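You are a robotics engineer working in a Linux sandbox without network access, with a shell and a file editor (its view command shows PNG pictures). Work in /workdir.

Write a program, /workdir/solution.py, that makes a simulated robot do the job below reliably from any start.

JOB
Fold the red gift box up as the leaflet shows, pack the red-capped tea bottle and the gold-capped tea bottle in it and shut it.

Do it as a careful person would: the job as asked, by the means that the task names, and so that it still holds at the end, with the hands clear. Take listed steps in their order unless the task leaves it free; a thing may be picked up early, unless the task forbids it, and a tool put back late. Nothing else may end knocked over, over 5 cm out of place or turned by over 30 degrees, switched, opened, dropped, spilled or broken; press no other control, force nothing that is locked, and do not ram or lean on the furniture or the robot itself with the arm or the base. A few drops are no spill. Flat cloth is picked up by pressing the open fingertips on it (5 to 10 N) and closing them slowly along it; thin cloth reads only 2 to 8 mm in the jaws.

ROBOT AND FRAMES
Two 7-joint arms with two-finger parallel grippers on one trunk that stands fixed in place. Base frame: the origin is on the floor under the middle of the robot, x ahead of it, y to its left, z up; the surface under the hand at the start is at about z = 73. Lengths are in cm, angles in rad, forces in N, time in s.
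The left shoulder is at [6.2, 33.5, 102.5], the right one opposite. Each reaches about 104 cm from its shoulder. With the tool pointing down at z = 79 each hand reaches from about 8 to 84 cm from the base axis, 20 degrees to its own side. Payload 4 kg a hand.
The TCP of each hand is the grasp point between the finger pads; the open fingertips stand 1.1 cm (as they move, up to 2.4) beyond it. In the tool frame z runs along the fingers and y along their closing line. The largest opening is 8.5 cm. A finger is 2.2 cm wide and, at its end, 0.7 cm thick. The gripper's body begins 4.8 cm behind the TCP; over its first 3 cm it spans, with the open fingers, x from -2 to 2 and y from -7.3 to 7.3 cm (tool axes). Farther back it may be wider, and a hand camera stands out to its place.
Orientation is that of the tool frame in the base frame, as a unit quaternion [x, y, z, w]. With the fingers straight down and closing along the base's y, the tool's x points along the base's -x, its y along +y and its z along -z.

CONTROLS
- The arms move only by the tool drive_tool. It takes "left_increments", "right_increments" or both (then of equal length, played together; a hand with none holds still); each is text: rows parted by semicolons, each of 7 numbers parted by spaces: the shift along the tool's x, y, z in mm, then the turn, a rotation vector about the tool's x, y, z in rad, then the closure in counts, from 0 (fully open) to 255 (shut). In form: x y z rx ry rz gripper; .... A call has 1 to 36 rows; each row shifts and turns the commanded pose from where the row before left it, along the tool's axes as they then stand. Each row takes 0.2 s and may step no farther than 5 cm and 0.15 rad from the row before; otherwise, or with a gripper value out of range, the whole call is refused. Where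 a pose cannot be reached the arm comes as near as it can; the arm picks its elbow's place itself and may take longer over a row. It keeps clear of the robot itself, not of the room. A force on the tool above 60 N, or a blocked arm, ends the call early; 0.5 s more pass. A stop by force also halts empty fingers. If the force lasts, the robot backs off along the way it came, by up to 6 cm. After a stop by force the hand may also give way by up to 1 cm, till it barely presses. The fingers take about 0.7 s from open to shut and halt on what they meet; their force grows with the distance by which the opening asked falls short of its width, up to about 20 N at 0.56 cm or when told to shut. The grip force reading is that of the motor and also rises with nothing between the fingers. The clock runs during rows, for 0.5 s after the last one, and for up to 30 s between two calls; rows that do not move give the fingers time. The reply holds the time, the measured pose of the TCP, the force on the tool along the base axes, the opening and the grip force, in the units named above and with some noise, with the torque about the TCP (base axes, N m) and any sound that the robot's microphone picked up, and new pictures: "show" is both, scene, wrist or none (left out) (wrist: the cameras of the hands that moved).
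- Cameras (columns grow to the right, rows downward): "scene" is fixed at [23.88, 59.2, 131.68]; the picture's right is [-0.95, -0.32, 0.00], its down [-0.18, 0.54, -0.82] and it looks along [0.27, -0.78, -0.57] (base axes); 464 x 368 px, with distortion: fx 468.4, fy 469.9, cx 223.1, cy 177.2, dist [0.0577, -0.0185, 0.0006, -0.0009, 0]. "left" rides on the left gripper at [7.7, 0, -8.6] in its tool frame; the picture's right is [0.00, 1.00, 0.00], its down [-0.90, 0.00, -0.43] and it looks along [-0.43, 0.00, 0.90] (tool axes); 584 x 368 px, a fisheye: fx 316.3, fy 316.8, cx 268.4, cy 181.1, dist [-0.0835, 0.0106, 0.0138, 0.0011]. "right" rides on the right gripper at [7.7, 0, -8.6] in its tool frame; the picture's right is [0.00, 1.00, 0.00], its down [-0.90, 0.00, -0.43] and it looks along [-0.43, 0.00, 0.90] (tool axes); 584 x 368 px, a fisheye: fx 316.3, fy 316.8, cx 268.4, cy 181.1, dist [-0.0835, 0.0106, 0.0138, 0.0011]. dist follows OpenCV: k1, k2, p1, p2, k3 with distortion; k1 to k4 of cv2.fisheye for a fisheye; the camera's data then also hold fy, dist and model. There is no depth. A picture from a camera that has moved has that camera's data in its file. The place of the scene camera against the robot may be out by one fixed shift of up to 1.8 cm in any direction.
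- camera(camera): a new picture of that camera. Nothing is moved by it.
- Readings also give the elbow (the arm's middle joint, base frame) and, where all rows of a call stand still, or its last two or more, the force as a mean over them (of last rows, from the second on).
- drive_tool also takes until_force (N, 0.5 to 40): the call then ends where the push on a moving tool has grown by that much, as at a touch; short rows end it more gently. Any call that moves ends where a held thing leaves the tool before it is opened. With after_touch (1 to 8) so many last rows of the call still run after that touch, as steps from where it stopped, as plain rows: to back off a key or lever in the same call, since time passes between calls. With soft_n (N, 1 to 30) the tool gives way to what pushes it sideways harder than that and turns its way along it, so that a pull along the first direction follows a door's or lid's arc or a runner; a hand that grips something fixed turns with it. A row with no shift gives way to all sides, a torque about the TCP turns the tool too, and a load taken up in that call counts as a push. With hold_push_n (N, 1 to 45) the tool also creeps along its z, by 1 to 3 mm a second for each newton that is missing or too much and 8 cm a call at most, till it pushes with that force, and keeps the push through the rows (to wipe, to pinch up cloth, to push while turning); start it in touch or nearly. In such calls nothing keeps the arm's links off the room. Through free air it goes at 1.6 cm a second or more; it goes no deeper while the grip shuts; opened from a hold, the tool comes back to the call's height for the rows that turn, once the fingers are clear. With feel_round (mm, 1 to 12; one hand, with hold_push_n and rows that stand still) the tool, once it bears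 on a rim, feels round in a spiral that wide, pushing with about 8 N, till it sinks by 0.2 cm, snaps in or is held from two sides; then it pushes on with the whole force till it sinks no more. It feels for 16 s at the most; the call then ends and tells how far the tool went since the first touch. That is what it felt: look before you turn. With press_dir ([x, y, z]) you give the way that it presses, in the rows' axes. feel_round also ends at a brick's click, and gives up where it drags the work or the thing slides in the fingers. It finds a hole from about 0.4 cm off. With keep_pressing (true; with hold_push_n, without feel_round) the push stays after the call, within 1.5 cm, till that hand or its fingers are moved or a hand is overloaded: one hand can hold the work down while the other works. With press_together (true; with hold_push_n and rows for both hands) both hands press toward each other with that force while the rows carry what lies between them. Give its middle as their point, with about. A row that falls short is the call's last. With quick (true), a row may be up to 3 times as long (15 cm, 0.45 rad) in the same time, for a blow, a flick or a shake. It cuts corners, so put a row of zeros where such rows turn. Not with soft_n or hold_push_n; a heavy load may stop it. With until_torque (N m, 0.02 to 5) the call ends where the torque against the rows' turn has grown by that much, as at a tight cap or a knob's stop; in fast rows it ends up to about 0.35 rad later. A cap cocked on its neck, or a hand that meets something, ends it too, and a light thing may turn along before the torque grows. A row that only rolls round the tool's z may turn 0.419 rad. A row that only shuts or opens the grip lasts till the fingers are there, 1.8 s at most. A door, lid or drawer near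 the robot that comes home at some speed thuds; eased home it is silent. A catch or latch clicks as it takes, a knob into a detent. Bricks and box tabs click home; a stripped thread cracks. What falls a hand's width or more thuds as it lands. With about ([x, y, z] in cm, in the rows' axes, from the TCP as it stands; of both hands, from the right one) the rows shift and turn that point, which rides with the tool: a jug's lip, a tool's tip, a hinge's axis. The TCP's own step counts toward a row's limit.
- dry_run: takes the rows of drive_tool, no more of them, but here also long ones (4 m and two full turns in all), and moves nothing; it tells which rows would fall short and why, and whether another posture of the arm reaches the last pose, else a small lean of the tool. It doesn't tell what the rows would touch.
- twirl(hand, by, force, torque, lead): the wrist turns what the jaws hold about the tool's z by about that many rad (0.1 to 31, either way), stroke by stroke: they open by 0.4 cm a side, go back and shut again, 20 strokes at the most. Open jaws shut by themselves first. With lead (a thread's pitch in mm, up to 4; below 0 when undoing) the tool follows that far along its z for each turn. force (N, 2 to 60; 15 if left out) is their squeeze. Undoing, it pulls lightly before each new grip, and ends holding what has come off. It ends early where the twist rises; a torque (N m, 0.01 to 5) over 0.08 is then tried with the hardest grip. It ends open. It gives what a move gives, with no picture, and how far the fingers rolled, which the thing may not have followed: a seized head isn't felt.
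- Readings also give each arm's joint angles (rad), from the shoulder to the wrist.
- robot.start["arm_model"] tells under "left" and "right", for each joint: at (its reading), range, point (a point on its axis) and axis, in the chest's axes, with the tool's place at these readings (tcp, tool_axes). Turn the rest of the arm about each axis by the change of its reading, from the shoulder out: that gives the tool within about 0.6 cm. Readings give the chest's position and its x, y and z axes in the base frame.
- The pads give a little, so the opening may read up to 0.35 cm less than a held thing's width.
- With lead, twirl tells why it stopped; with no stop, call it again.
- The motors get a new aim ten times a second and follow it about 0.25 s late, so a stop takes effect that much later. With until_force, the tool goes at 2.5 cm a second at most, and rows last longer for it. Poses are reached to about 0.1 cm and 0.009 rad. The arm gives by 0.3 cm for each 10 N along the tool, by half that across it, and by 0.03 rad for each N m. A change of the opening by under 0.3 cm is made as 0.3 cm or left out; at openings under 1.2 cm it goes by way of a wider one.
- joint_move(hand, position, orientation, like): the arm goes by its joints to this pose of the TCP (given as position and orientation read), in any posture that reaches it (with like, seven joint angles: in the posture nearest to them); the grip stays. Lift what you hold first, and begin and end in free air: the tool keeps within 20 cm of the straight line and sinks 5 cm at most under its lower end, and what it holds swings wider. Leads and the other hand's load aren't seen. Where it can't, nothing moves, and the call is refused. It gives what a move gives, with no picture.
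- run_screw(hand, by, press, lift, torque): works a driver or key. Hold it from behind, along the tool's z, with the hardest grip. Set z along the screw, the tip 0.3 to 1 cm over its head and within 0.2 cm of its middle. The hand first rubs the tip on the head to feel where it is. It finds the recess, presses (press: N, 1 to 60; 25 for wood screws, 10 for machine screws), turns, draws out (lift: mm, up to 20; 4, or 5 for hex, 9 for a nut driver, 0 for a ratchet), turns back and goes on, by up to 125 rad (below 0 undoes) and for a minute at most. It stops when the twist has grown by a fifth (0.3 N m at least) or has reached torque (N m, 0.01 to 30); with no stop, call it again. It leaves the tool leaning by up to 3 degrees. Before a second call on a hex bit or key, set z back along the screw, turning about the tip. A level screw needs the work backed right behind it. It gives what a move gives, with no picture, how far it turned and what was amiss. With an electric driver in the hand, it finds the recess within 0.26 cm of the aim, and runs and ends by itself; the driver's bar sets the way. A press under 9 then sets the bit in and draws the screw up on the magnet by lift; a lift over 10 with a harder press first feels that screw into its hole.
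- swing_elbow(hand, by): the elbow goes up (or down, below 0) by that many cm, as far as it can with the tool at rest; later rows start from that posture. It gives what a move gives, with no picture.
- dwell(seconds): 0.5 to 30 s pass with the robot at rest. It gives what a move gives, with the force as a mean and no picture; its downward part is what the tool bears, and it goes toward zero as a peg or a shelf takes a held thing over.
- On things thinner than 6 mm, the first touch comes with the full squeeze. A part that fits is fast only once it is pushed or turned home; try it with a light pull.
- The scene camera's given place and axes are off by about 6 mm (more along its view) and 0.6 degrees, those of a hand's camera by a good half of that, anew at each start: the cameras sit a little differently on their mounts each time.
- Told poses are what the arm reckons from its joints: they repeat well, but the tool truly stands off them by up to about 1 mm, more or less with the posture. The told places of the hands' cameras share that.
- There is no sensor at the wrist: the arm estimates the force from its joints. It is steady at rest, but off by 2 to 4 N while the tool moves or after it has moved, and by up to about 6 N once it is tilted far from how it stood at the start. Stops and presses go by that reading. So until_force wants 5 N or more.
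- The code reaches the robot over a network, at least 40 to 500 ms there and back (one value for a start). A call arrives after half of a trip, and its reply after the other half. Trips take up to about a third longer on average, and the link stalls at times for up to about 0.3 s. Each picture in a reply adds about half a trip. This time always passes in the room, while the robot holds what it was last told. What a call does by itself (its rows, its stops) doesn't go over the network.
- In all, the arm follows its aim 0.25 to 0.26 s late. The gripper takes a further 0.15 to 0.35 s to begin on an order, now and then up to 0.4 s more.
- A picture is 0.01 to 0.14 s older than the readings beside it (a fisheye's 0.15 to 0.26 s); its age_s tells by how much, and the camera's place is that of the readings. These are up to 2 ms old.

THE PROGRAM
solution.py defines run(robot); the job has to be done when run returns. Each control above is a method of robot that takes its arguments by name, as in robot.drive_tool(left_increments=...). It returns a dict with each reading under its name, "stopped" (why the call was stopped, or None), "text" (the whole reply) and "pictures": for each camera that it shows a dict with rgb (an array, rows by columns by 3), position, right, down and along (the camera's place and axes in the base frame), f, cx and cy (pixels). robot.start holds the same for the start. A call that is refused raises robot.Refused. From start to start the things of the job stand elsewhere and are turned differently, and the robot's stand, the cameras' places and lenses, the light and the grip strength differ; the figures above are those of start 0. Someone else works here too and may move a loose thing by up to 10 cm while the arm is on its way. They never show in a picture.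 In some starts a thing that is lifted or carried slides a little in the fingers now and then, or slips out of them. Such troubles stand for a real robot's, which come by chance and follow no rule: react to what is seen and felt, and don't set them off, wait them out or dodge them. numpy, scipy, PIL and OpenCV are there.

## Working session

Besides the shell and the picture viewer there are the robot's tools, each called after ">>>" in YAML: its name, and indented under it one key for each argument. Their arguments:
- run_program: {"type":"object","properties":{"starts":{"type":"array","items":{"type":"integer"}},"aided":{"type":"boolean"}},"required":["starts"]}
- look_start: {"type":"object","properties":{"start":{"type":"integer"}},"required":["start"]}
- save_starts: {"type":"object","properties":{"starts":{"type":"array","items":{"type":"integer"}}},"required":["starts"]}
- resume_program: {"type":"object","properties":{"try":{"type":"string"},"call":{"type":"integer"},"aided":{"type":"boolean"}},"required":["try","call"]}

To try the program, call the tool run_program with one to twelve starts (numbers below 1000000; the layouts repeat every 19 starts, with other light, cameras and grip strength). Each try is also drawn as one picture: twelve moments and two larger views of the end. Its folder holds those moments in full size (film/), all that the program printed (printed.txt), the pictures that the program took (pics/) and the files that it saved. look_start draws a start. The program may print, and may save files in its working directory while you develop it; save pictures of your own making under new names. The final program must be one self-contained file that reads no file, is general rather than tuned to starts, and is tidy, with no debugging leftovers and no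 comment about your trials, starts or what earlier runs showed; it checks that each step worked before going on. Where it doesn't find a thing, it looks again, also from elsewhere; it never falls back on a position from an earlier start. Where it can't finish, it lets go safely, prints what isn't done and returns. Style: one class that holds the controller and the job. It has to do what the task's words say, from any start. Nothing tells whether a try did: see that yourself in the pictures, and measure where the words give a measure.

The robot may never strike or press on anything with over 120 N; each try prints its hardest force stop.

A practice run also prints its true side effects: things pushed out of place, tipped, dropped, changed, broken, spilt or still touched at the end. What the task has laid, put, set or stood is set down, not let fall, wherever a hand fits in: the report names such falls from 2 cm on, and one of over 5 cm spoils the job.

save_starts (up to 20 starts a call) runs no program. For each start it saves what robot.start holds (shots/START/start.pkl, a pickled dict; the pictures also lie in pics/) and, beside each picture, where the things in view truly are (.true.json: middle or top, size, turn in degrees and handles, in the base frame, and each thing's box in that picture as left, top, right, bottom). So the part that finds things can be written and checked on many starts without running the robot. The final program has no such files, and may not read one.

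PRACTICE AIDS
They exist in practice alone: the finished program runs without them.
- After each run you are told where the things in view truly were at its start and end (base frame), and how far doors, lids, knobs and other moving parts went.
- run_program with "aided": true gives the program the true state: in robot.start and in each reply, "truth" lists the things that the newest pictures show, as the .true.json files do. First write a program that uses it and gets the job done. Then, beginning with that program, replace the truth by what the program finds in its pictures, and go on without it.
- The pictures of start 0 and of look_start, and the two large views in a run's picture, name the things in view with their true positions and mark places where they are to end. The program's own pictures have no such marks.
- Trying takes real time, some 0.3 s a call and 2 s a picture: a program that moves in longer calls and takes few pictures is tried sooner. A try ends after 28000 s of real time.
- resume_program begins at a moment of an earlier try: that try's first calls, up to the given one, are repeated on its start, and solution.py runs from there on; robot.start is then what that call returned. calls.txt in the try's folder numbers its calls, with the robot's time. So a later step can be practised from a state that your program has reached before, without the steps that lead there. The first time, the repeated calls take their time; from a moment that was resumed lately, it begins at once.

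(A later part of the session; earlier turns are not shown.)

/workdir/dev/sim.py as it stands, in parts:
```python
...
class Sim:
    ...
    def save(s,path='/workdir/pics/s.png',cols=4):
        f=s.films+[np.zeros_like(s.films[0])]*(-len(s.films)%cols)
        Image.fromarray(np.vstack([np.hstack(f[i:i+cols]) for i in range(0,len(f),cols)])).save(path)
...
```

```bash
cd /workdir; cat dev/sim.py; cat dev/crease.py; cat dev/t3.py
```

```text
"""My own rough model of the cell, for planning clearances offline."""
import numpy as np, mujoco, pickle, json, cv2, sys, os
from scipy.spatial import ConvexHull
from scipy.spatial.transform import Rotation as Rot
sys.path.insert(0,'/workdir/dev')
from kin import Arm
from PIL import Image
HANDS=('left','right')
PAR=dict(mu_f=.4,mu_t=.4,mu_b=.4,k=.15,yld=25,fl=0.002,dens=.06,hull=True,bm=.3,lim=None)
T=.28
def s_(v): return ' '.join('%.5f'%x for x in np.ravel(v))
class Model:
    def __init__(s,par): s.assets=[]; s.n=0; s.par=par
    def mesh(s,V,attr=''):
        s.n+=1; s.assets.append('<mesh name="m%d" vertex="%s"/>'%(s.n,s_(np.array(V)/100)))
        return '<geom type="mesh" mesh="m%d" %s/>'%(s.n,attr)
    def box(s,lo,hi,attr=''):
        lo,hi=np.array(lo,float),np.array(hi,float)
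        return '<geom type="box" pos="%s" size="%s" %s/>'%(s_((lo+hi)/200),s_(abs(hi-lo)/200),attr)
    def hand(s,h,i):
        A='class="hand%d"'%i
        def disc(y,z,r,x): return [(a*x,y+r*np.cos(t),z+r*np.sin(t)) for a in(-1,1) for t in np.arange(8)*np.pi/4+np.pi/8]
        ring=lambda r,z:[(r*np.cos(t),r*np.sin(t),z) for t in np.arange(10)*np.pi/5]
        x='<body name="%s" gravcomp="1"><freejoint name="%s"/><inertial pos="0 0 0" mass="2" diaginertia=".02 .02 .02"/><site name="%s_tcp"/>'%(h,h,h)
        x+=s.mesh(ring(3.75,-10.2)+ring(3.75,-14)+[(a*1.6,b*2.3,-4.9) for a in(-1,1) for b in(-1,1)]+[(a*1.6,b*4.2,-8.2) for a in(-1,1) for b in(-1,1)],A+' name="%s_palm"'%h)
        x+=s.mesh(ring(3.9,-14)+ring(4.2,-33),A+' name="%s_wrist" rgba=".8 .8 .8 1"'%h)
        x+=s.box([-5.6,-1.7,-12.4],[-3,1.7,-8.4],A+' name="%s_plug"'%h)
        x+=s.mesh([(a,b*1.3,c) for a,c in((6.3,-9.1),(8.6,-8.0),(9.9,-10.8),(7.7,-11.9),(3.7,-12.8),(3.7,-11.6)) for b in(-1,1)],A+' name="%s_cam"'%h)
        x+=s.mesh([(a,b*4.5,c) for a,c in((3,-15),(8.5,-16),(8.5,-19),(3,-22)) for b in(-1,1)],A+' name="%s_vis" rgba=".8 .8 .8 1"'%h)
        for sd,q in(('a','1 0 0 0'),('b','0 0 0 1')):
            n=h+sd; J='axis="1 0 0" damping=".05" armature=".002"'
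            x+='<body quat="%s" gravcomp="1"><joint name="%s" pos="0 .0132 -.0775" %s/><inertial pos="0 .03 -.05" mass=".03" diaginertia="1e-5 1e-5 1e-5"/>'%(q,n,J)
            x+=s.mesh(disc(1.32,-7.75,.6,1.9)+disc(5.02,-3.35,.55,1.7),A+' name="%s_link"'%n)
            x+='<body gravcomp="1"><joint name="%sf" pos="0 .0502 -.0335" %s/><inertial pos="0 .05 -.02" mass=".03" diaginertia="1e-5 1e-5 1e-5"/>'%(n,J)
            x+=s.box([-1.1,4.26,-2.65],[1.1,4.98,1.1],A+' name="%s_pad" rgba=".45 .45 .45 1"'%n)
            back=[(a*.7,b,c) for a in(-1,1) for b in(4.9,5.55) for c in(.55,-3)]
            kn=disc(5.02,-3.35,.55,1.3)+disc(6.82,-4,.5,1.3)
            if s.par['hull']: x+=s.mesh(back+kn,A+' name="%s_back"'%n)
            else: x+=s.mesh(back,A+' name="%s_back"'%n)+s.mesh(kn,A+' name="%s_kn"'%n)
            x+='</body></body>'
            x+='<body quat="%s" gravcomp="1"><joint name="%sd" pos="0 .0306 -.0835" %s/><inertial pos="0 .05 -.07" mass=".03" diaginertia="1e-5 1e-5 1e-5"/>'%(q,n,J)
            x+=s.mesh(disc(6.21,-8.76,.55,1.6)+disc(6.82,-4,.5,1.6),A+' name="%s_coup"'%n)+s.mesh(disc(3.06,-8.35,.7,.6)+disc(6.21,-8.5,.7,.6),A+' name="%s_drv"'%n)+'</body>'
        return x+'</body><body name="%s_m" mocap="true"><site name="%s_aim"/></body>'%(h,h)
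    def blank(s):
        def slab(P,name):
            P=np.array(P,float)
            if P.shape==(2,2): return s.box([*P[0],-T/2],[*P[1],T/2],'class="card" name="%s"'%name)
            return s.mesh([(a,b,c) for a,b in P for c in(-T/2,T/2)],'class="card" name="%s"'%name)
        s.joints=[]
        def flap(name,piv,ax,P,inner=''):
            s.joints.append(name)
            return '<body name="%s"><joint name="%s" pos="%s 0" axis="%s" class="crease"/>%s%s</body>'%(name,name,s_(np.array(piv)/100),s_(ax),slab(P,name),inner)
        x='<body name="box"><freejoint name="box"/>'+slab([[-9.6,-6.7],[9.6,6.7]],'base')
        fe='';be='';wi=''
        for g,n in((-1,'left'),(1,'right')):
            m=lambda P:[(g*a,b) for a,b in P]; ax=[0,-g,0]
            ear=[(9.3,7.05),(15.2,7.1),(15.5,7.4),(15.5,11.6),(13.3,13.0),(9.3,13.2)]
            be+=flap(n+' back ear',[g*9.3,10],ax,m(ear)); fe+=flap(n+' front ear',[g*9.3,-10],ax,m([(a,-b) for a,b in ear]))
            wi+=flap(n+' lid wing',[g*8.5,20],ax,m([(8.5,13.7),(10,14.1),(12.4,16.4),(14.1,19.2),(14.1,23.8),(8.5,25.9)]))
            inn=flap(n+' inner wall',[g*17.02,0],ax,m([(17.02,-6.4),(23.5,-6.1),(23.5,6.1),(17.02,6.4)]))
            x+=flap(n+' outer wall',[g*9.62,0],ax,m([(9.62,-6.75),(16.33,6.75)]),flap(n+' wall top',[g*16.33,0],ax,m([(16.33,-6.4),(17.02,6.4)]),inn))
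        x+=flap('front wall',[0,-6.7],[-1,0,0],[[-9.3,-13.3],[9.3,-6.7]],fe)
        tuck=flap('tuck flap',[0,26.45],[1,0,0],[(-7.95,26.45),(7.95,26.45),(7.95,31.2),(7.5,32.1),(6.6,32.5),(-6.6,32.5),(-7.5,32.1),(-7.95,31.2)])
        x+=flap('back wall',[0,6.7],[1,0,0],[[-9.3,6.7],[9.3,13.4]],be+flap('lid',[0,13.4],[1,0,0],[[-8.5,13.4],[8.5,26.45]],wi+tuck))
        return x+'</body>'
    def bottle(s,n,col):
        x='<body name="%s"><freejoint name="%s"/><inertial pos="0 0 -.012" mass="%g" diaginertia="5e-4 5e-4 1.2e-4"/>'%(n,n,s.par['bm'])
        x+='<geom class="bot" name="%s_body" type="cylinder" size=".0285 .054" pos="0 0 -.019" rgba=".8 .8 .3 1"/>'%n
        x+=s.mesh([(r*np.cos(t),r*np.sin(t),z) for r,z in((2.8,3.5),(1.8,5.5)) for t in np.arange(12)*np.pi/6],'class="bot" name="%s_sh" rgba=".8 .8 .3 1"'%n)
        return x+'<geom class="bot" name="%s_cap" type="cylinder" size=".0197 .011" pos="0 0 .066" rgba="%s"/></body>'%(n,col)
    def xml(s,edge):
        p=s.par
        body=s.hand('left',0)+s.hand('right',1)+s.blank()+s.bottle('red','.9 .1 .1 1')+s.bottle('gold','.9 .7 .1 1')
        body+=s.box([edge,-60,69],[edge+68,110,73],'name="table" rgba=".7 .55 .35 1" contype="16" conaffinity="15" friction="%g" priority="1" solref=".004 1" solimp=".95 .99 .001"'%p['mu_t'])
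        act='';eq=''
        for h in HANDS:
            for k in range(6):
                g=[0]*6; g[k]=1; kp=[3500,3500,2800,33,33,33][k]
                act+='<position site="%s_tcp" refsite="%s_aim" gear="%s" kp="%g" kv="%g"/>'%(h,h,s_(g),kp,kp*.07)
            act+='<position name="%s_g" joint="%sa" kp="20" kv="1" forcerange="-2.2 2.2"/>'%(h,h)
            E='solref=".004 1" solimp=".98 .999 .001"'
            eq+='<joint joint1="%sb" joint2="%sa" %s/>'%(h,h,E)
            for sd in 'ab': eq+='<joint joint1="%sf" joint2="%s" polycoef="0 -1 0 0 0" %s/><joint joint1="%sd" joint2="%s" %s/>'%(h+sd,h+sd,E,h+sd,h+sd,E)
        return '''<mujoco><compiler angle="radian"/><option timestep=".002" integrator="implicitfast" cone="elliptic" impratio="10"><flag multiccd="enable"/></option>
<default><default class="card"><geom density="%g" friction="%g" rgba=".8 .2 .2 1" contype="4" conaffinity="15" solref=".004 1" solimp=".95 .99 .001"/></default>
<default class="bot"><geom friction=".6" contype="8" conaffinity="15" condim="4" solref=".004 1" solimp=".95 .99 .001"/></default>
<default class="crease"><joint stiffness="%g" damping=".002" armature="2e-5" frictionloss="%g" range="-.6 3.1"/></default>
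<default class="hand0"><geom friction="%g .01" condim="4" priority="2" contype="1" conaffinity="14" rgba=".2 .2 .25 1" solref=".004 1" solimp=".95 .99 .001"/></default>
<default class="hand1"><geom friction="%g .01" condim="4" priority="2" contype="2" conaffinity="13" rgba=".2 .25 .2 1" solref=".004 1" solimp=".95 .99 .001"/></default></default>
<asset>%s</asset><worldbody>%s</worldbody><equality>%s</equality><actuator>%s</actuator></mujoco>'''%(p['dens']/T*1000,p['mu_b'],p['k'],p['fl'],p['mu_f'],p['mu_f'],''.join(s.assets),body,eq,act)
def ang_of(op): return np.arctan2(3.7,4.4)-np.arcsin((op/2-.56)/5.749)
def op_of(a): return 2*(5.749*np.sin(np.arctan2(3.7,4.4)-a)+.56)
EDGE=[20,26,29,27.5,29,29,25,30.5,25.5,31,33.5,35,25,36,27,35,24.5,29,29.5]
class Refused(Exception): pass
class Sim:
    Refused=Refused
    def __init__(s,start=2,box=None,bottles=None,**par):
        s.par={**PAR,**par}; st=pickle.load(open('/workdir/shots/%d/start.pkl'%start,'rb')); th={}
        for c in ['scene','left','right']:
            for t in json.load(open('/workdir/shots/%d/pics/000_%s.true.json'%(start,c)))['things']: th[t['name']]=t
        M=Model(s.par); s.m=m=mujoco.MjModel.from_xml_string(M.xml(EDGE[start])); s.d=d=mujoco.MjData(m); s.J=M.joints
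        s.qa=np.array([m.joint(n).qposadr[0] for n in s.J]); s.edge=EDGE[start]
        b=th['red gift box']; box=box or (*b['centre'][:2],b['yaw'])
        s.put('box',[box[0],box[1],73+T/2],Rot.from_euler('z',box[2],degrees=True).as_matrix())
        for i,n in enumerate(('red','gold')): s.put(n,[*(bottles[i] if bottles else th[n+'-capped tea bottle']['centre'][:2]),80.3],np.eye(3))
        s.arm={h:Arm(st,h) for h in HANDS}; s.q={h:np.array(st[h+'_joint angles']) for h in HANDS}
        s.cmd={}; s.g={h:0 for h in HANDS}; s.notes=[]; s.st=st; s.latched={}; s.films=[]; s.every=None; s.touch={}; s.views=None
        for h in HANDS:
            s.cmd[h]=(np.array(st[h+'_position']),Rot.from_quat(st[h+'_orientation']).as_matrix()); s.put(h,*s.cmd[h]); s.aim(h,*s.cmd[h])
        s.setup(); s.advance(.2); s.start={**st,**s.reply(None)}
    def setup(s):
        if os.path.exists('/workdir/dev/crease.py'):
            import crease; s.crease=crease.Crease(s)
        else: s.crease=None
    def fold(s,**a):
        for i,n in enumerate(s.J):
            for k,v in a.items():
                if k.replace('_',' ') in n: s.d.qpos[s.qa[i]]=np.radians(v); s.crease.r[i]=v; s.crease.top[i]=v/.6
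        s.advance(.1); s.start={**s.st,**s.reply(None)}
    def put(s,n,p,R):
        a=s.m.joint(n).qposadr[0]; s.d.qpos[a:a+3]=np.array(p)/100; s.d.qpos[a+3:a+7]=Rot.from_matrix(R).as_quat(scalar_first=True)
    def aim(s,h,p,R):
        i=s.m.body(h+'_m').mocapid[0]; s.d.mocap_pos[i]=np.array(p)/100; mujoco.mju_mat2Quat(s.d.mocap_quat[i],np.ascontiguousarray(R).ravel())
    def pose(s,n): b=s.d.body(n); return b.xpos*100,b.xmat.reshape(3,3).copy()
    def force(s,h):
        i=HANDS.index(h)*7; a=s.m.joint(h).dofadr[0]; return -s.d.qfrc_actuator[a:a+3].copy()
    def tick(s):
        m,d=s.m,s.d
        for h in HANDS:
            i=HANDS.index(h)*7+6; want=ang_of(8.55*(1-s.g[h]/255)-(.5 if s.g[h]==255 else 0))
            d.ctrl[i]+=np.clip(want-d.ctrl[i],-.024,.024)
        if s.crease: s.crease.tick()
        else:
            q=d.qpos[s.qa]; y=np.radians(s.par['yld']); m.qpos_spring[s.qa]=np.clip(m.qpos_spring[s.qa],q-y,q+y)
        mujoco.mj_step(m,d,10)
    def advance(s,t):
        for _ in range(int(round(t/.02))): s.tick()
    def contacts(s):
        f=np.zeros(6); out={}
        for i in range(s.d.ncon):
            c=s.d.contact[i]; a,b=s.m.geom(c.geom1).name,s.m.geom(c.geom2).name
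            ha=a.startswith(HANDS) and '_' in a; hb=b.startswith(HANDS) and '_' in b
            if ha or hb:
                mujoco.mj_contactForce(s.m,s.d,i,f); k=(a,b) if ha else (b,a)
                out[k]=out.get(k,0)+f[0]
        return out
    def ikrow(s,h,p,R):
        A=s.arm[h]; pref=s.q[h].copy(); pref[2]*=.9
        q,e=A.ik(p,R,s.q[h],pref=None,it=30)
        s.q[h]=q; P=A.fk(q)[2]
        if e>.3: s.notes.append('%s hand OUT OF REACH %.1f q=%s'%(h,e,np.round(q,2)))
        if np.linalg.norm(P[5]-P[1])<25.5: s.notes.append('%s wrist near shoulder'%h)
        if min(P[3][2],P[5][2])<84: s.notes.append('%s arm low: elbow z %.0f wrist z %.0f'%(h,P[3][2],P[5][2]))
    def drive_tool(s,left_increments=None,right_increments=None,show=None,until_force=None,**kw):
        rows={h:[np.array(r.split(),float) for r in t.split(';')] for h,t in zip(HANDS,(left_increments,right_increments)) if t}
        stop=None; f0={h:s.force(h) for h in HANDS}
        for i in range(len(next(iter(rows.values())))):
            old=dict(s.cmd); n=10
            if until_force: n=max(10,int(max(np.linalg.norm(r[i][:3]) for r in rows.values())/25/.02))
            for h,r in rows.items():
                if np.linalg.norm(r[i][:3])>50.01 or np.linalg.norm(r[i][3:6])>(.42 if np.abs(r[i][3:5]).max()<1e-6 else .1501): raise Refused('row too long')
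                s.g[h]=r[i][6]
            for j in range(1,n+1):
                for h,r in rows.items():
                    p,R=old[h]; s.cmd[h]=(p+R@r[i][:3]/10*j/n,R@Rot.from_rotvec(r[i][3:6]*j/n).as_matrix()); s.aim(h,*s.cmd[h])
                s.tick()
                if j%2==0:
                    con=s.contacts()
                    for k,v in con.items(): s.touch[k]=max(s.touch.get(k,0),v)
                    for h in rows:
                        F=sum(v for k,v in con.items() if k[0].startswith(h)) 
                        net=np.linalg.norm(s.net(h))
                        if net>60: stop='the force on the tool passed its limit'
                        if until_force and np.linalg.norm(s.net(h)-f0[h])>until_force: stop='the force on the tool changed by as much as was asked'
                    if stop: break
            for h in rows: s.ikrow(h,*s.cmd[h])
            s.rowcount=getattr(s,'rowcount',0)+1
            if s.every and s.rowcount%s.every==0: s.snap()
            if stop:
                for h in rows: s.cmd[h]=s.pose(h); s.aim(h,*s.cmd[h])
                break
        s.advance(.6); return s.reply(stop)
    def net(s,h):
        a=s.m.joint(h).dofadr[0]; return s.d.qfrc_constraint[a:a+3].copy()
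    def joint_move(s,hand,position,orientation,like=None):
        p,R=np.array(position),Rot.from_quat(orientation).as_matrix(); A=s.arm[hand]
        s.q[hand],e=A.ik(p,R,like if like is not None else s.q[hand],it=200); s.cmd[hand]=(p,R); s.put(hand,p,R); s.aim(hand,p,R); s.advance(.2); return s.reply(None)
    def dwell(s,seconds): s.advance(seconds); return s.reply(None)
    def camera(s,camera): return {**s.reply(None),'pictures':{camera:None}}
    def reply(s,stop):
        r={'stopped':stop,'clock':s.d.time,'pictures':{}}
        for h in HANDS:
            p,R=s.pose(h); r[h+'_position']=list(p); r[h+'_orientation']=list(Rot.from_matrix(R).as_quat()); r[h+'_contact_force']=list(s.net(h))
            r[h+'_opening']=max(0,op_of(s.d.joint(h+'a').qpos[0])); r[h+'_joint angles']=[round(float(x),2) for x in s.q[h]]; r[h+'_elbow']=[round(float(x)) for x in s.arm[h].fk(s.q[h])[2][3]]
        p,R=s.pose('box'); tr=[{'name':'red gift box','centre':[round(float(x),2) for x in p],'yaw':round(float(np.degrees(np.arctan2(R[1,0],R[0,0]))),1),'tilt':round(np.degrees(np.arccos(min(1,R[2,2]))))}]
        tr+=[{'name':'red gift box '+n,'now':float(np.degrees(s.d.qpos[a]))} for n,a in zip(s.J,s.qa)]
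        for n in('red','gold'):
            p,R=s.pose(n); tr+=[{'name':n+'-capped tea bottle','centre':list(p)},{'name':n+' bottle cap','centre':list(p+R[:,2]*6.9)}]
        r['truth']=tr; lines=list(dict.fromkeys(n[:22] for n in s.notes)); lines=[[m for m in s.notes if m.startswith(l)][-1] for l in lines]
        t=['%s>%s %.0f'%(a.replace('left','L').replace('right','R'),b,v) for (a,b),v in s.touch.items() if v>.05 and (not a.endswith(('pad','back')) or s.par.get('all'))]
        r['text']='\n'.join(['clock']+lines+(['touch: '+', '.join(t)] if t else [])+([stop] if stop else [])); s.notes=[]; s.touch={}
        return r
    # ---------------------------------------------------------------- drawing
    def faces(s):
        if not hasattr(s,'hulls'):
            s.hulls=[]
            for g in range(s.m.ngeom):
                t=s.m.geom_type[g]; z=s.m.geom_size[g]
                if t==6: V=np.array([(a,b,c) for a in(-1,1) for b in(-1,1) for c in(-1,1)])*z
                elif t==5: V=np.array([(z[0]*np.cos(a),z[0]*np.sin(a),c*z[1]) for a in np.arange(14)*np.pi/7 for c in(-1,1)])
                else: i=s.m.geom_dataid[g]; V=s.m.mesh_vert[s.m.mesh_vertadr[i]:s.m.mesh_vertadr[i]+s.m.mesh_vertnum[i]]
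                V=np.array(V,float)*100; Hh=ConvexHull(V); F={}
                for e,tri in zip(Hh.equations,Hh.simplices): F.setdefault(tuple(np.round(e[:3],2)+0.),set()).update(tri)
                fl=[]
                for n,idx in F.items():
                    P=V[list(idx)]; c=P.mean(0); a=P[0]-c; b=np.cross(n,a); fl.append((np.array(n),P[np.argsort(np.arctan2((P-c)@b,(P-c)@a))]))
                s.hulls.append(fl)
        for g,fl in enumerate(s.hulls):
            R=s.d.geom_xmat[g].reshape(3,3); p=s.d.geom_xpos[g]*100
            for n,P in fl: yield g,R@n,P@R.T+p
    def draw(s,az,el,centre=(0,2,8),w=44,size=(440,380)):
        """orthographic view in the box's frame; az 0 looks from the front"""
        if not hasattr(s,'ref') or s.par.get('follow',True):
            p,R=s.pose('box'); y=np.arctan2(R[1,0],R[0,0]); s.ref=(np.array([p[0],p[1],73]),Rot.from_euler('z',y).as_matrix())
        O,B=s.ref; a,e=np.radians([az,el]); fw=B@np.array([-np.sin(a)*np.cos(e),np.cos(a)*np.cos(e),-np.sin(e)]); rt=B@np.array([np.cos(a),np.sin(a),0]); dn=np.cross(fw,rt)
        C=np.array([rt,dn,fw]); c=O+B@centre; k=size[0]/w; img=np.full((size[1],size[0],3),235,np.uint8); Z=np.full(img.shape[:2],1e9,np.float32); ID=np.zeros(img.shape[:2],np.int32); n_=0
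        for g,n,P in s.faces():
            nc=C@n
            if nc[2]>-1e-3: continue
            Q=(P-c)@C.T; uv=Q[:,:2]*k+np.array(size)/2; lo=np.maximum(np.floor(uv.min(0)).astype(int),0); hi=np.minimum(np.ceil(uv.max(0)).astype(int)+1,size)
            if (hi<=lo).any(): continue
            mk=np.zeros((hi[1]-lo[1],hi[0]-lo[0]),np.uint8); cv2.fillConvexPoly(mk,np.round((uv-lo)*16).astype(np.int32),1,shift=4)
            z=Q[0,2]-(nc[0]*(np.arange(lo[0],hi[0])[None]-uv[0,0])+nc[1]*(np.arange(lo[1],hi[1])[:,None]-uv[0,1]))/k/nc[2]; z=np.clip(z,Q[:,2].min(),Q[:,2].max())
            sl=(slice(lo[1],hi[1]),slice(lo[0],hi[0])); w_=(mk>0)&(z<Z[sl]); Z[sl][w_]=z[w_]; ID[sl][w_]=g+1
            img[sl][w_]=np.clip(s.m.geom_rgba[g,:3]*255*(.7+.6*max(0,nc@[-.35,-.5,-.79]))+15,0,255)
        ed=(ID!=np.roll(ID,1,0))|(ID!=np.roll(ID,1,1)); img[ed]=img[ed]//2
        return img
    def snap(s,tag='',views=None):
        ims=[s.draw(*v) for v in (views or s.views or [(30,30)])]
        cv2.putText(ims[0],'%s %.0fs'%(tag,s.d.time),(4,14),0,.5,(0,0,255),1); s.films+=ims
    def save(s,path='/workdir/pics/s.png',cols=4):
        f=s.films+[np.zeros_like(s.films[0])]*(-len(s.films)%cols)
        Image.fromarray(np.vstack([np.hstack(f[i:i+cols]) for i in range(0,len(f),cols)])).save(path)
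    def state(s): return (s.d.qpos.copy(),s.d.qvel.copy(),s.d.ctrl.copy(),s.m.qpos_spring.copy(),dict(s.cmd),dict(s.g),dict(s.q),s.crease.state() if s.crease else None)
    def restore(s,x):
        s.d.qpos[:],s.d.qvel[:],s.d.ctrl[:],s.m.qpos_spring[:]=x[:4]; s.cmd,s.g,s.q=dict(x[4]),dict(x[5]),dict(x[6])
        if s.crease: s.crease.restore(x[7])
        for h in HANDS: s.aim(h,*s.cmd[h])
        s.advance(.04); s.start={**s.st,**s.reply(None)}
import numpy as np
W={'front wall':18.6,'back wall':18.6,'lid':17,'tuck flap':15.9,'ear':6.15,'wing':12.2,'outer wall':13.4,'wall top':12.8,'inner wall':12.8}
class Crease:
    def __init__(s,sim):
        s.m,s.d,s.qa=sim.m,sim.d,sim.qa; s.j=np.array([s.m.joint(n).id for n in sim.J]); s.dof=s.m.jnt_dofadr[s.j]
        s.w=np.array([[v for k,v in W.items() if n.endswith(k)][0] for n in sim.J])/18.6
        s.top=np.zeros(len(s.j)); s.r=np.zeros(len(s.j)); s.m.dof_frictionloss[s.dof]=.027*s.w
        s.m.dof_solref[s.dof]=[.004,1]; s.m.dof_solimp[s.dof,:2]=[.99,.999]; s.m.dof_armature[s.dof]=3e-5; s.tick()
    def tick(s):
        q=np.degrees(s.d.qpos[s.qa]); s.top=np.maximum(s.top,abs(q))
        for g in (1,-1):
            a=g*q; r=g*s.r; on=a>9
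            r=np.where(on,np.maximum(r,.46*(a-10)),r); r=np.where(on&(.59*(a-9)>r),r+(.59*(a-9)-r)*.02/3.5,r); s.r=g*r
        s.m.qpos_spring[s.qa]=np.radians(s.r)
        s.m.jnt_stiffness[s.j]=s.w*np.interp(s.top,[16,25,40,53,68,83,125,180],[1.5,1.3,.85,.56,.42,.34,.25,.22])
    def state(s): return s.top.copy(),s.r.copy()
    def restore(s,x): s.top,s.r=x[0].copy(),x[1].copy()
import sys,time,pickle; sys.path.insert(0,'/workdir/dev')
import lib0; from lib0 import *; lib0.log=print; log=print
from sim import Sim
exec(open('/workdir/dev/job.py').read())
def prise(s,h,pivot,inward,radius,R,top=55,pre=1.3,nudge=.4):
    """sim only: path without contact, then the flap is set against the finger"""
    pivot=np.array([*pivot,MID]); d=np.array([*inward,0.]); axis=np.cross(Z,d)
    key=lambda a,pre,dz=0:s.K(pivot+rot(axis,a)@(-d*radius-Z*MID)+d*(pre-1.1)+Z*dz,R)
    s.drive(**{h:[key(0,-1.3,8),key(0,-1.3,0.05)]}); s.shot('edge'); s.drive(**{h:[key(a,-.5,-a/70) for a in (0,20,top)]})
    u,v=pivot[:2]; lr='left ' if u<0 else 'right '
    if v>25: s.r.fold(tuck=55)
    elif v>20: s.r.fold(**{lr+'lid':55})
    elif v<-6: s.r.fold(front_wall=55)
    elif abs(u)>15: s.r.fold(**{lr+'wall top':21,lr+'inner':21})
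    else: s.r.fold(**{lr+'outer':55})
Job.prise=prise
exec(open(sys.argv[1]).read())
```

```bash
cd /workdir; ls runs/025*; ls runs/025*/film; cat runs/025*/log.txt | cut -c1-220
```

```text
calls.txt
film
film.png
log.txt
pics
printed.txt
solution.py
00_282s.png
01_282s.png
02_297s.png
03_314s.png
04_332s.png
05_351s.png
06_370s.png
07_404s.png
08_430s.png
09_454s.png
10_491s.png
11_491s.png
[4 291s] hold L(-3.0 -0.4 0.6) F(-3 -8 28) o6.3 | @50.0,-0.2,-90 Lbear=-0.5 Lwing=93 Rbear=-0.5 bwall=68 fwall=75
[6 297s] 90 R(10.4 2.7 3.7) F(3 1 0) | @50.1,-0.2,-90 Rbear=90 Rtop=0.8 Rwing=94 bwall=74
[8 307s] over R(5.1 4.9 3.1) F(2 -1 2) | Rbear=153 bwall=66
[9 310s] rest R(15.1 3.7 12.3) F(2 0 0) | Rbear=90
[11 317s] 90 R(10.4 -2.4 3.3) F(2 -0 0) | Rfear=90 fwall=84
[13 327s] over R(5.2 -4.5 2.9) F(1 1 1) | Rfear=152 fwall=69
[14 329s] rest R(15.3 -3.3 12.1) F(2 1 0) | Rfear=89
[20 342s] hold R(3.0 -0.3 0.5) F(5 -3 28) o6.3 | 
[22 348s] 90 L(-10.4 2.7 3.6) F(2 -3 1) | @48.8,-0.6,-81 Lbear=-1.6 bwall=33
[24 358s] over L(-5.1 4.9 3.1) F(1 -1 0) | @48.9,-0.6,-81 lid=-1.1
[25 361s] rest L(-15.1 3.6 12.5) F(1 -3 0) | 
[27 367s] 90 L(-10.3 -2.4 3.4) F(1 -4 1) | Lfear=-1.4
[29 377s] over L(-5.1 -4.7 2.9) F(1 -3 1) | 
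[30 379s] rest L(-15.2 -3.4 12.2) F(1 -1 1) | 
[33 382s] ears L(-15.8 0.3 12.1) F(2 -3 1) R(2.6 0.3 14.6) F(0 1 1) o6.1 | 
[36 394s] hold L(12.0 0.2 0.3) F(-6 -3 22) o7.3 | 
   joints [0.841, 1.054, 0.161, 1.117, -0.222, 0.949, -2.36] [-0.447, 0.728, -0.97, 1.587, 0.635, 1.171, -2.073] [30.79, 6.09, 123.21] [30.49, -45.68, 134.2]
[39 400s] nudge R(24.6 0.0 0.4) F(14 0 2) | Rin=2.2 Rtop=2.2
[40 402s] off R(25.6 -0.0 0.4) F(-0 0 0) | Rin=1.1 Rtop=1.1
[41 404s] push R(24.6 0.0 -0.0) F(17 1 2) | 
[42 407s] lift20 R(24.0 0.1 2.5) F(14 1 4) | @48.9,-0.5,-81 Rin=13 Rtop=12
[43 410s] lift40 R(22.0 0.0 4.6) F(5 2 4) | Rin=40 Rtop=14
[45 419s] over R(14.9 0.0 5.5) F(3 -1 1) | @48.9,-0.6,-81 Rin=105 Rtop=11
[46 423s] rest R(27.9 0.0 16.0) F(0 0 1) | Rin=59 Rtop=2.9
[51 435s] hold L(-3.5 -0.4 0.5) F(-7 -4 28) o6.3 | 
[54 448s] over R(11.5 -0.1 1.8) F(3 -0 3) | Rin=155 Rtop=11
[55 450s] rest R(19.4 0.0 3.0) F(2 0 1) | Rin=91 Rtop=3.0
[56 454s] push R(18.2 -0.0 0.0) F(16 1 3) | Rin=105
[57 458s] 45 R(15.4 0.0 5.7) F(13 -2 13) | Rin=95 Rout=50 Rtop=4.7
[59 466s] up R(10.2 0.1 7.0) F(2 -5 30) | Rbear=98 Rfear=100 Rin=89 Rout=94 Rtop=-3.8
[60 468s] rest R(25.0 -0.0 9.0) F(-0 1 -0) | Rbear=90 Rfear=89 Rout=40 Rtop=-1.1
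[61 472s] open R(10.7 -1.0 7.2) F(2 -1 0) | Rout=46
[62 475s] 90 R(6.8 -1.1 7.8) F(4 1 -0) | Rbear=94 Rfear=90 Rin=88 Rout=90
   joints [0.182, 0.846, -0.421, 1.827, 0.15, 0.337, 0.833] [-0.642, 1.229, -1.176, 2.056, 1.264, 0.26, -1.119] [36.92, 27.9, 130.51] [37.0, -57.32, 117.11]
[63 477s] roll90 R(7.1 -1.1 6.1) F(2 -1 3) o5.9 | Rbear=99 Rfear=104 Rout=96 Rtop=0.9 fwall=68
[64 478s] roll105 R(6.9 -1.0 6.3) F(1 -4 18) o5.5 | Rbear=101 Rfear=107 Rin=86 Rout=97 Rtop=4.2
[65 480s] roll120 R(6.7 -1.0 6.6) F(1 -9 32) o5.1 | Rfear=108 bwall=32 fwall=69
[66 482s] roll150 R(6.6 -1.0 6.9) F(-5 -15 56) o4.8 | Rfear=110 Rin=87
   ! stopped in row 2 (right hand): the force on the tool passed its limit at 65 N (the readings are from after the stop); the commanded pose is now the measured one
[67 483s] roll170 R(6.9 -0.8 7.3) F(5 -0 9) o4.1 | @49.1,-0.4,-81 Rin=89 Rtop=1.9
   ! stopped in row 8 (right hand): the force on the tool passed its limit at 71 N (the readings are from after the stop); the commanded pose is now the measured one
[68 485s] squeeze R(6.9 -0.7 7.5) F(5 -3 11) o3.3 | @49.2,-0.1,-81 Rbear=99 Rin=91 Rtop=-0.2 fwall=70
   joints [0.185, 0.843, -0.421, 1.824, 0.152, 0.339, 0.831] [0.962, 0.606, 0.429, 2.32, 0.134, -0.361, -0.668] [36.79, 27.9, 130.6] [20.3, -13.5, 136.89]
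   ! stopped in row 3 (right hand): the force on the tool passed its limit at 82 N (the readings are from after the stop); the commanded pose is now the measured one
[69 486s] open R(6.9 -0.5 7.7) F(3 -3 10) o2.4 | @49.2,0.2,-81 Rfear=112 Rin=89 Rout=98 Rtop=2.1
[71 489s] done R(21.9 -4.0 18.0) F(-0 1 1) o3.0 | @49.1,0.2,-81 Rbear=85 Rfear=89 Rin=92 Rout=56 Rtop=1.5
[73 491s] end L(-2.6 -0.5 16.1) F(0 -3 -0) o6.0 R(22.7 -4.3 18.0) F(0 1 2) o3.0 | 
```

View /workdir/start0/pics/000_scene.png

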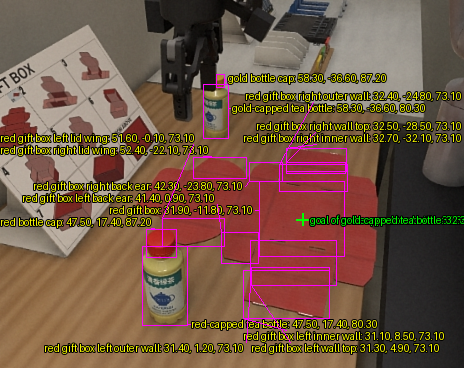

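```bash
cd /workdir; python3 -c "
from PIL import Image
import glob
for f in sorted(glob.glob('runs/025*/film/*.png'))[:1]: print(Image.open(f).size)
print(Image.open(glob.glob('runs/025*/film.png')[0]).size)
"; ls runs/025*/pics; cat runs/025*/calls.txt | tail -75 | cut -c1-100 | head -30
```

```text
(640, 400)
(1280, 1000)
145_scene.json
145_scene.png
146_scene.json
146_scene.png
165_scene.json
165_scene.png
183_scene.json
183_scene.png
227_scene.json
227_scene.png
109 281.6 s drive_tool
110 281.7 s camera
111 281.9 s camera
112 286.3 s drive_tool
113 288.5 s drive_tool
114 291.0 s drive_tool
115 294.0 s drive_tool
116 297.4 s drive_tool
117 300.0 s drive_tool
118 306.6 s dwell
119 310.3 s drive_tool
120 314.0 s drive_tool
121 317.4 s drive_tool
122 320.0 s drive_tool
123 326.6 s dwell
124 329.4 s drive_tool
125 330.5 s drive_tool
126 331.6 s drive_tool
127 331.7 s camera
128 336.7 s drive_tool
129 339.6 s drive_tool
130 341.6 s drive_tool
131 345.1 s drive_tool
132 348.5 s drive_tool
133 351.1 s drive_tool
134 357.6 s dwell
135 360.6 s drive_tool
136 364.0 s drive_tool
137 367.4 s drive_tool
138 370.0 s drive_tool
```

View /workdir/runs/025_start5/film.png

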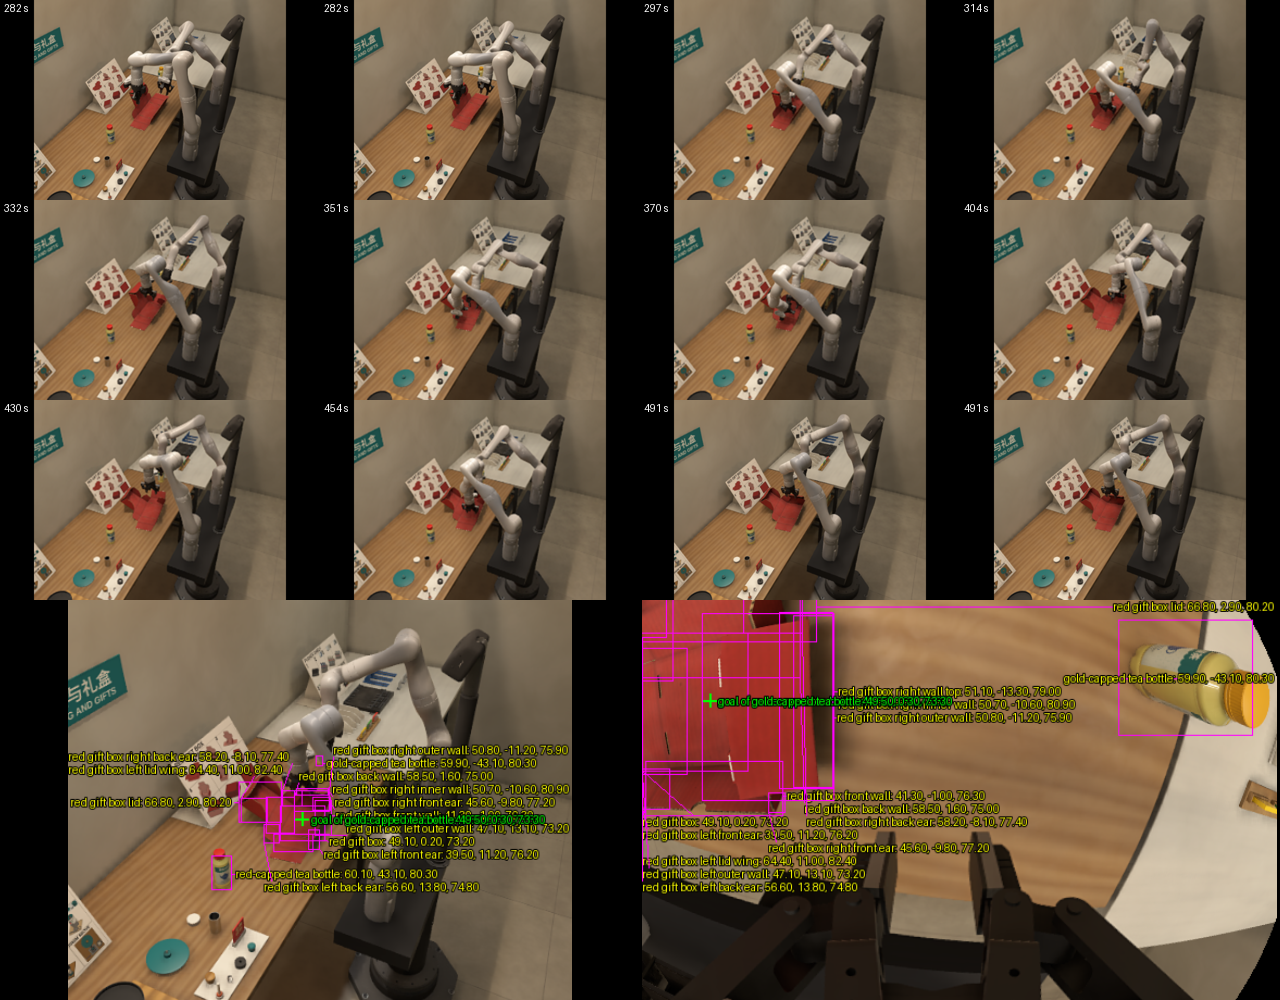

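```bash
cd /workdir; python3 -c "
from PIL import Image
fs=['04_332s','05_351s','06_370s']
ims=[Image.open('runs/025_start5/film/%s.png'%f).crop((150,60,470,330)).resize((640,540),Image.LANCZOS) for f in fs]
o=Image.new('RGB',(1920,540))
for i,m in enumerate(ims): o.paste(m,(640*i,0))
o.save('pics/a.png')
"; cat runs/025_start5/printed.txt | head; sed -n 128,133p runs/025_start5/calls.txt
```

```text
128 336.7 s drive_tool
129 339.6 s drive_tool
130 341.6 s drive_tool
131 345.1 s drive_tool
132 348.5 s drive_tool
133 351.1 s drive_tool
```

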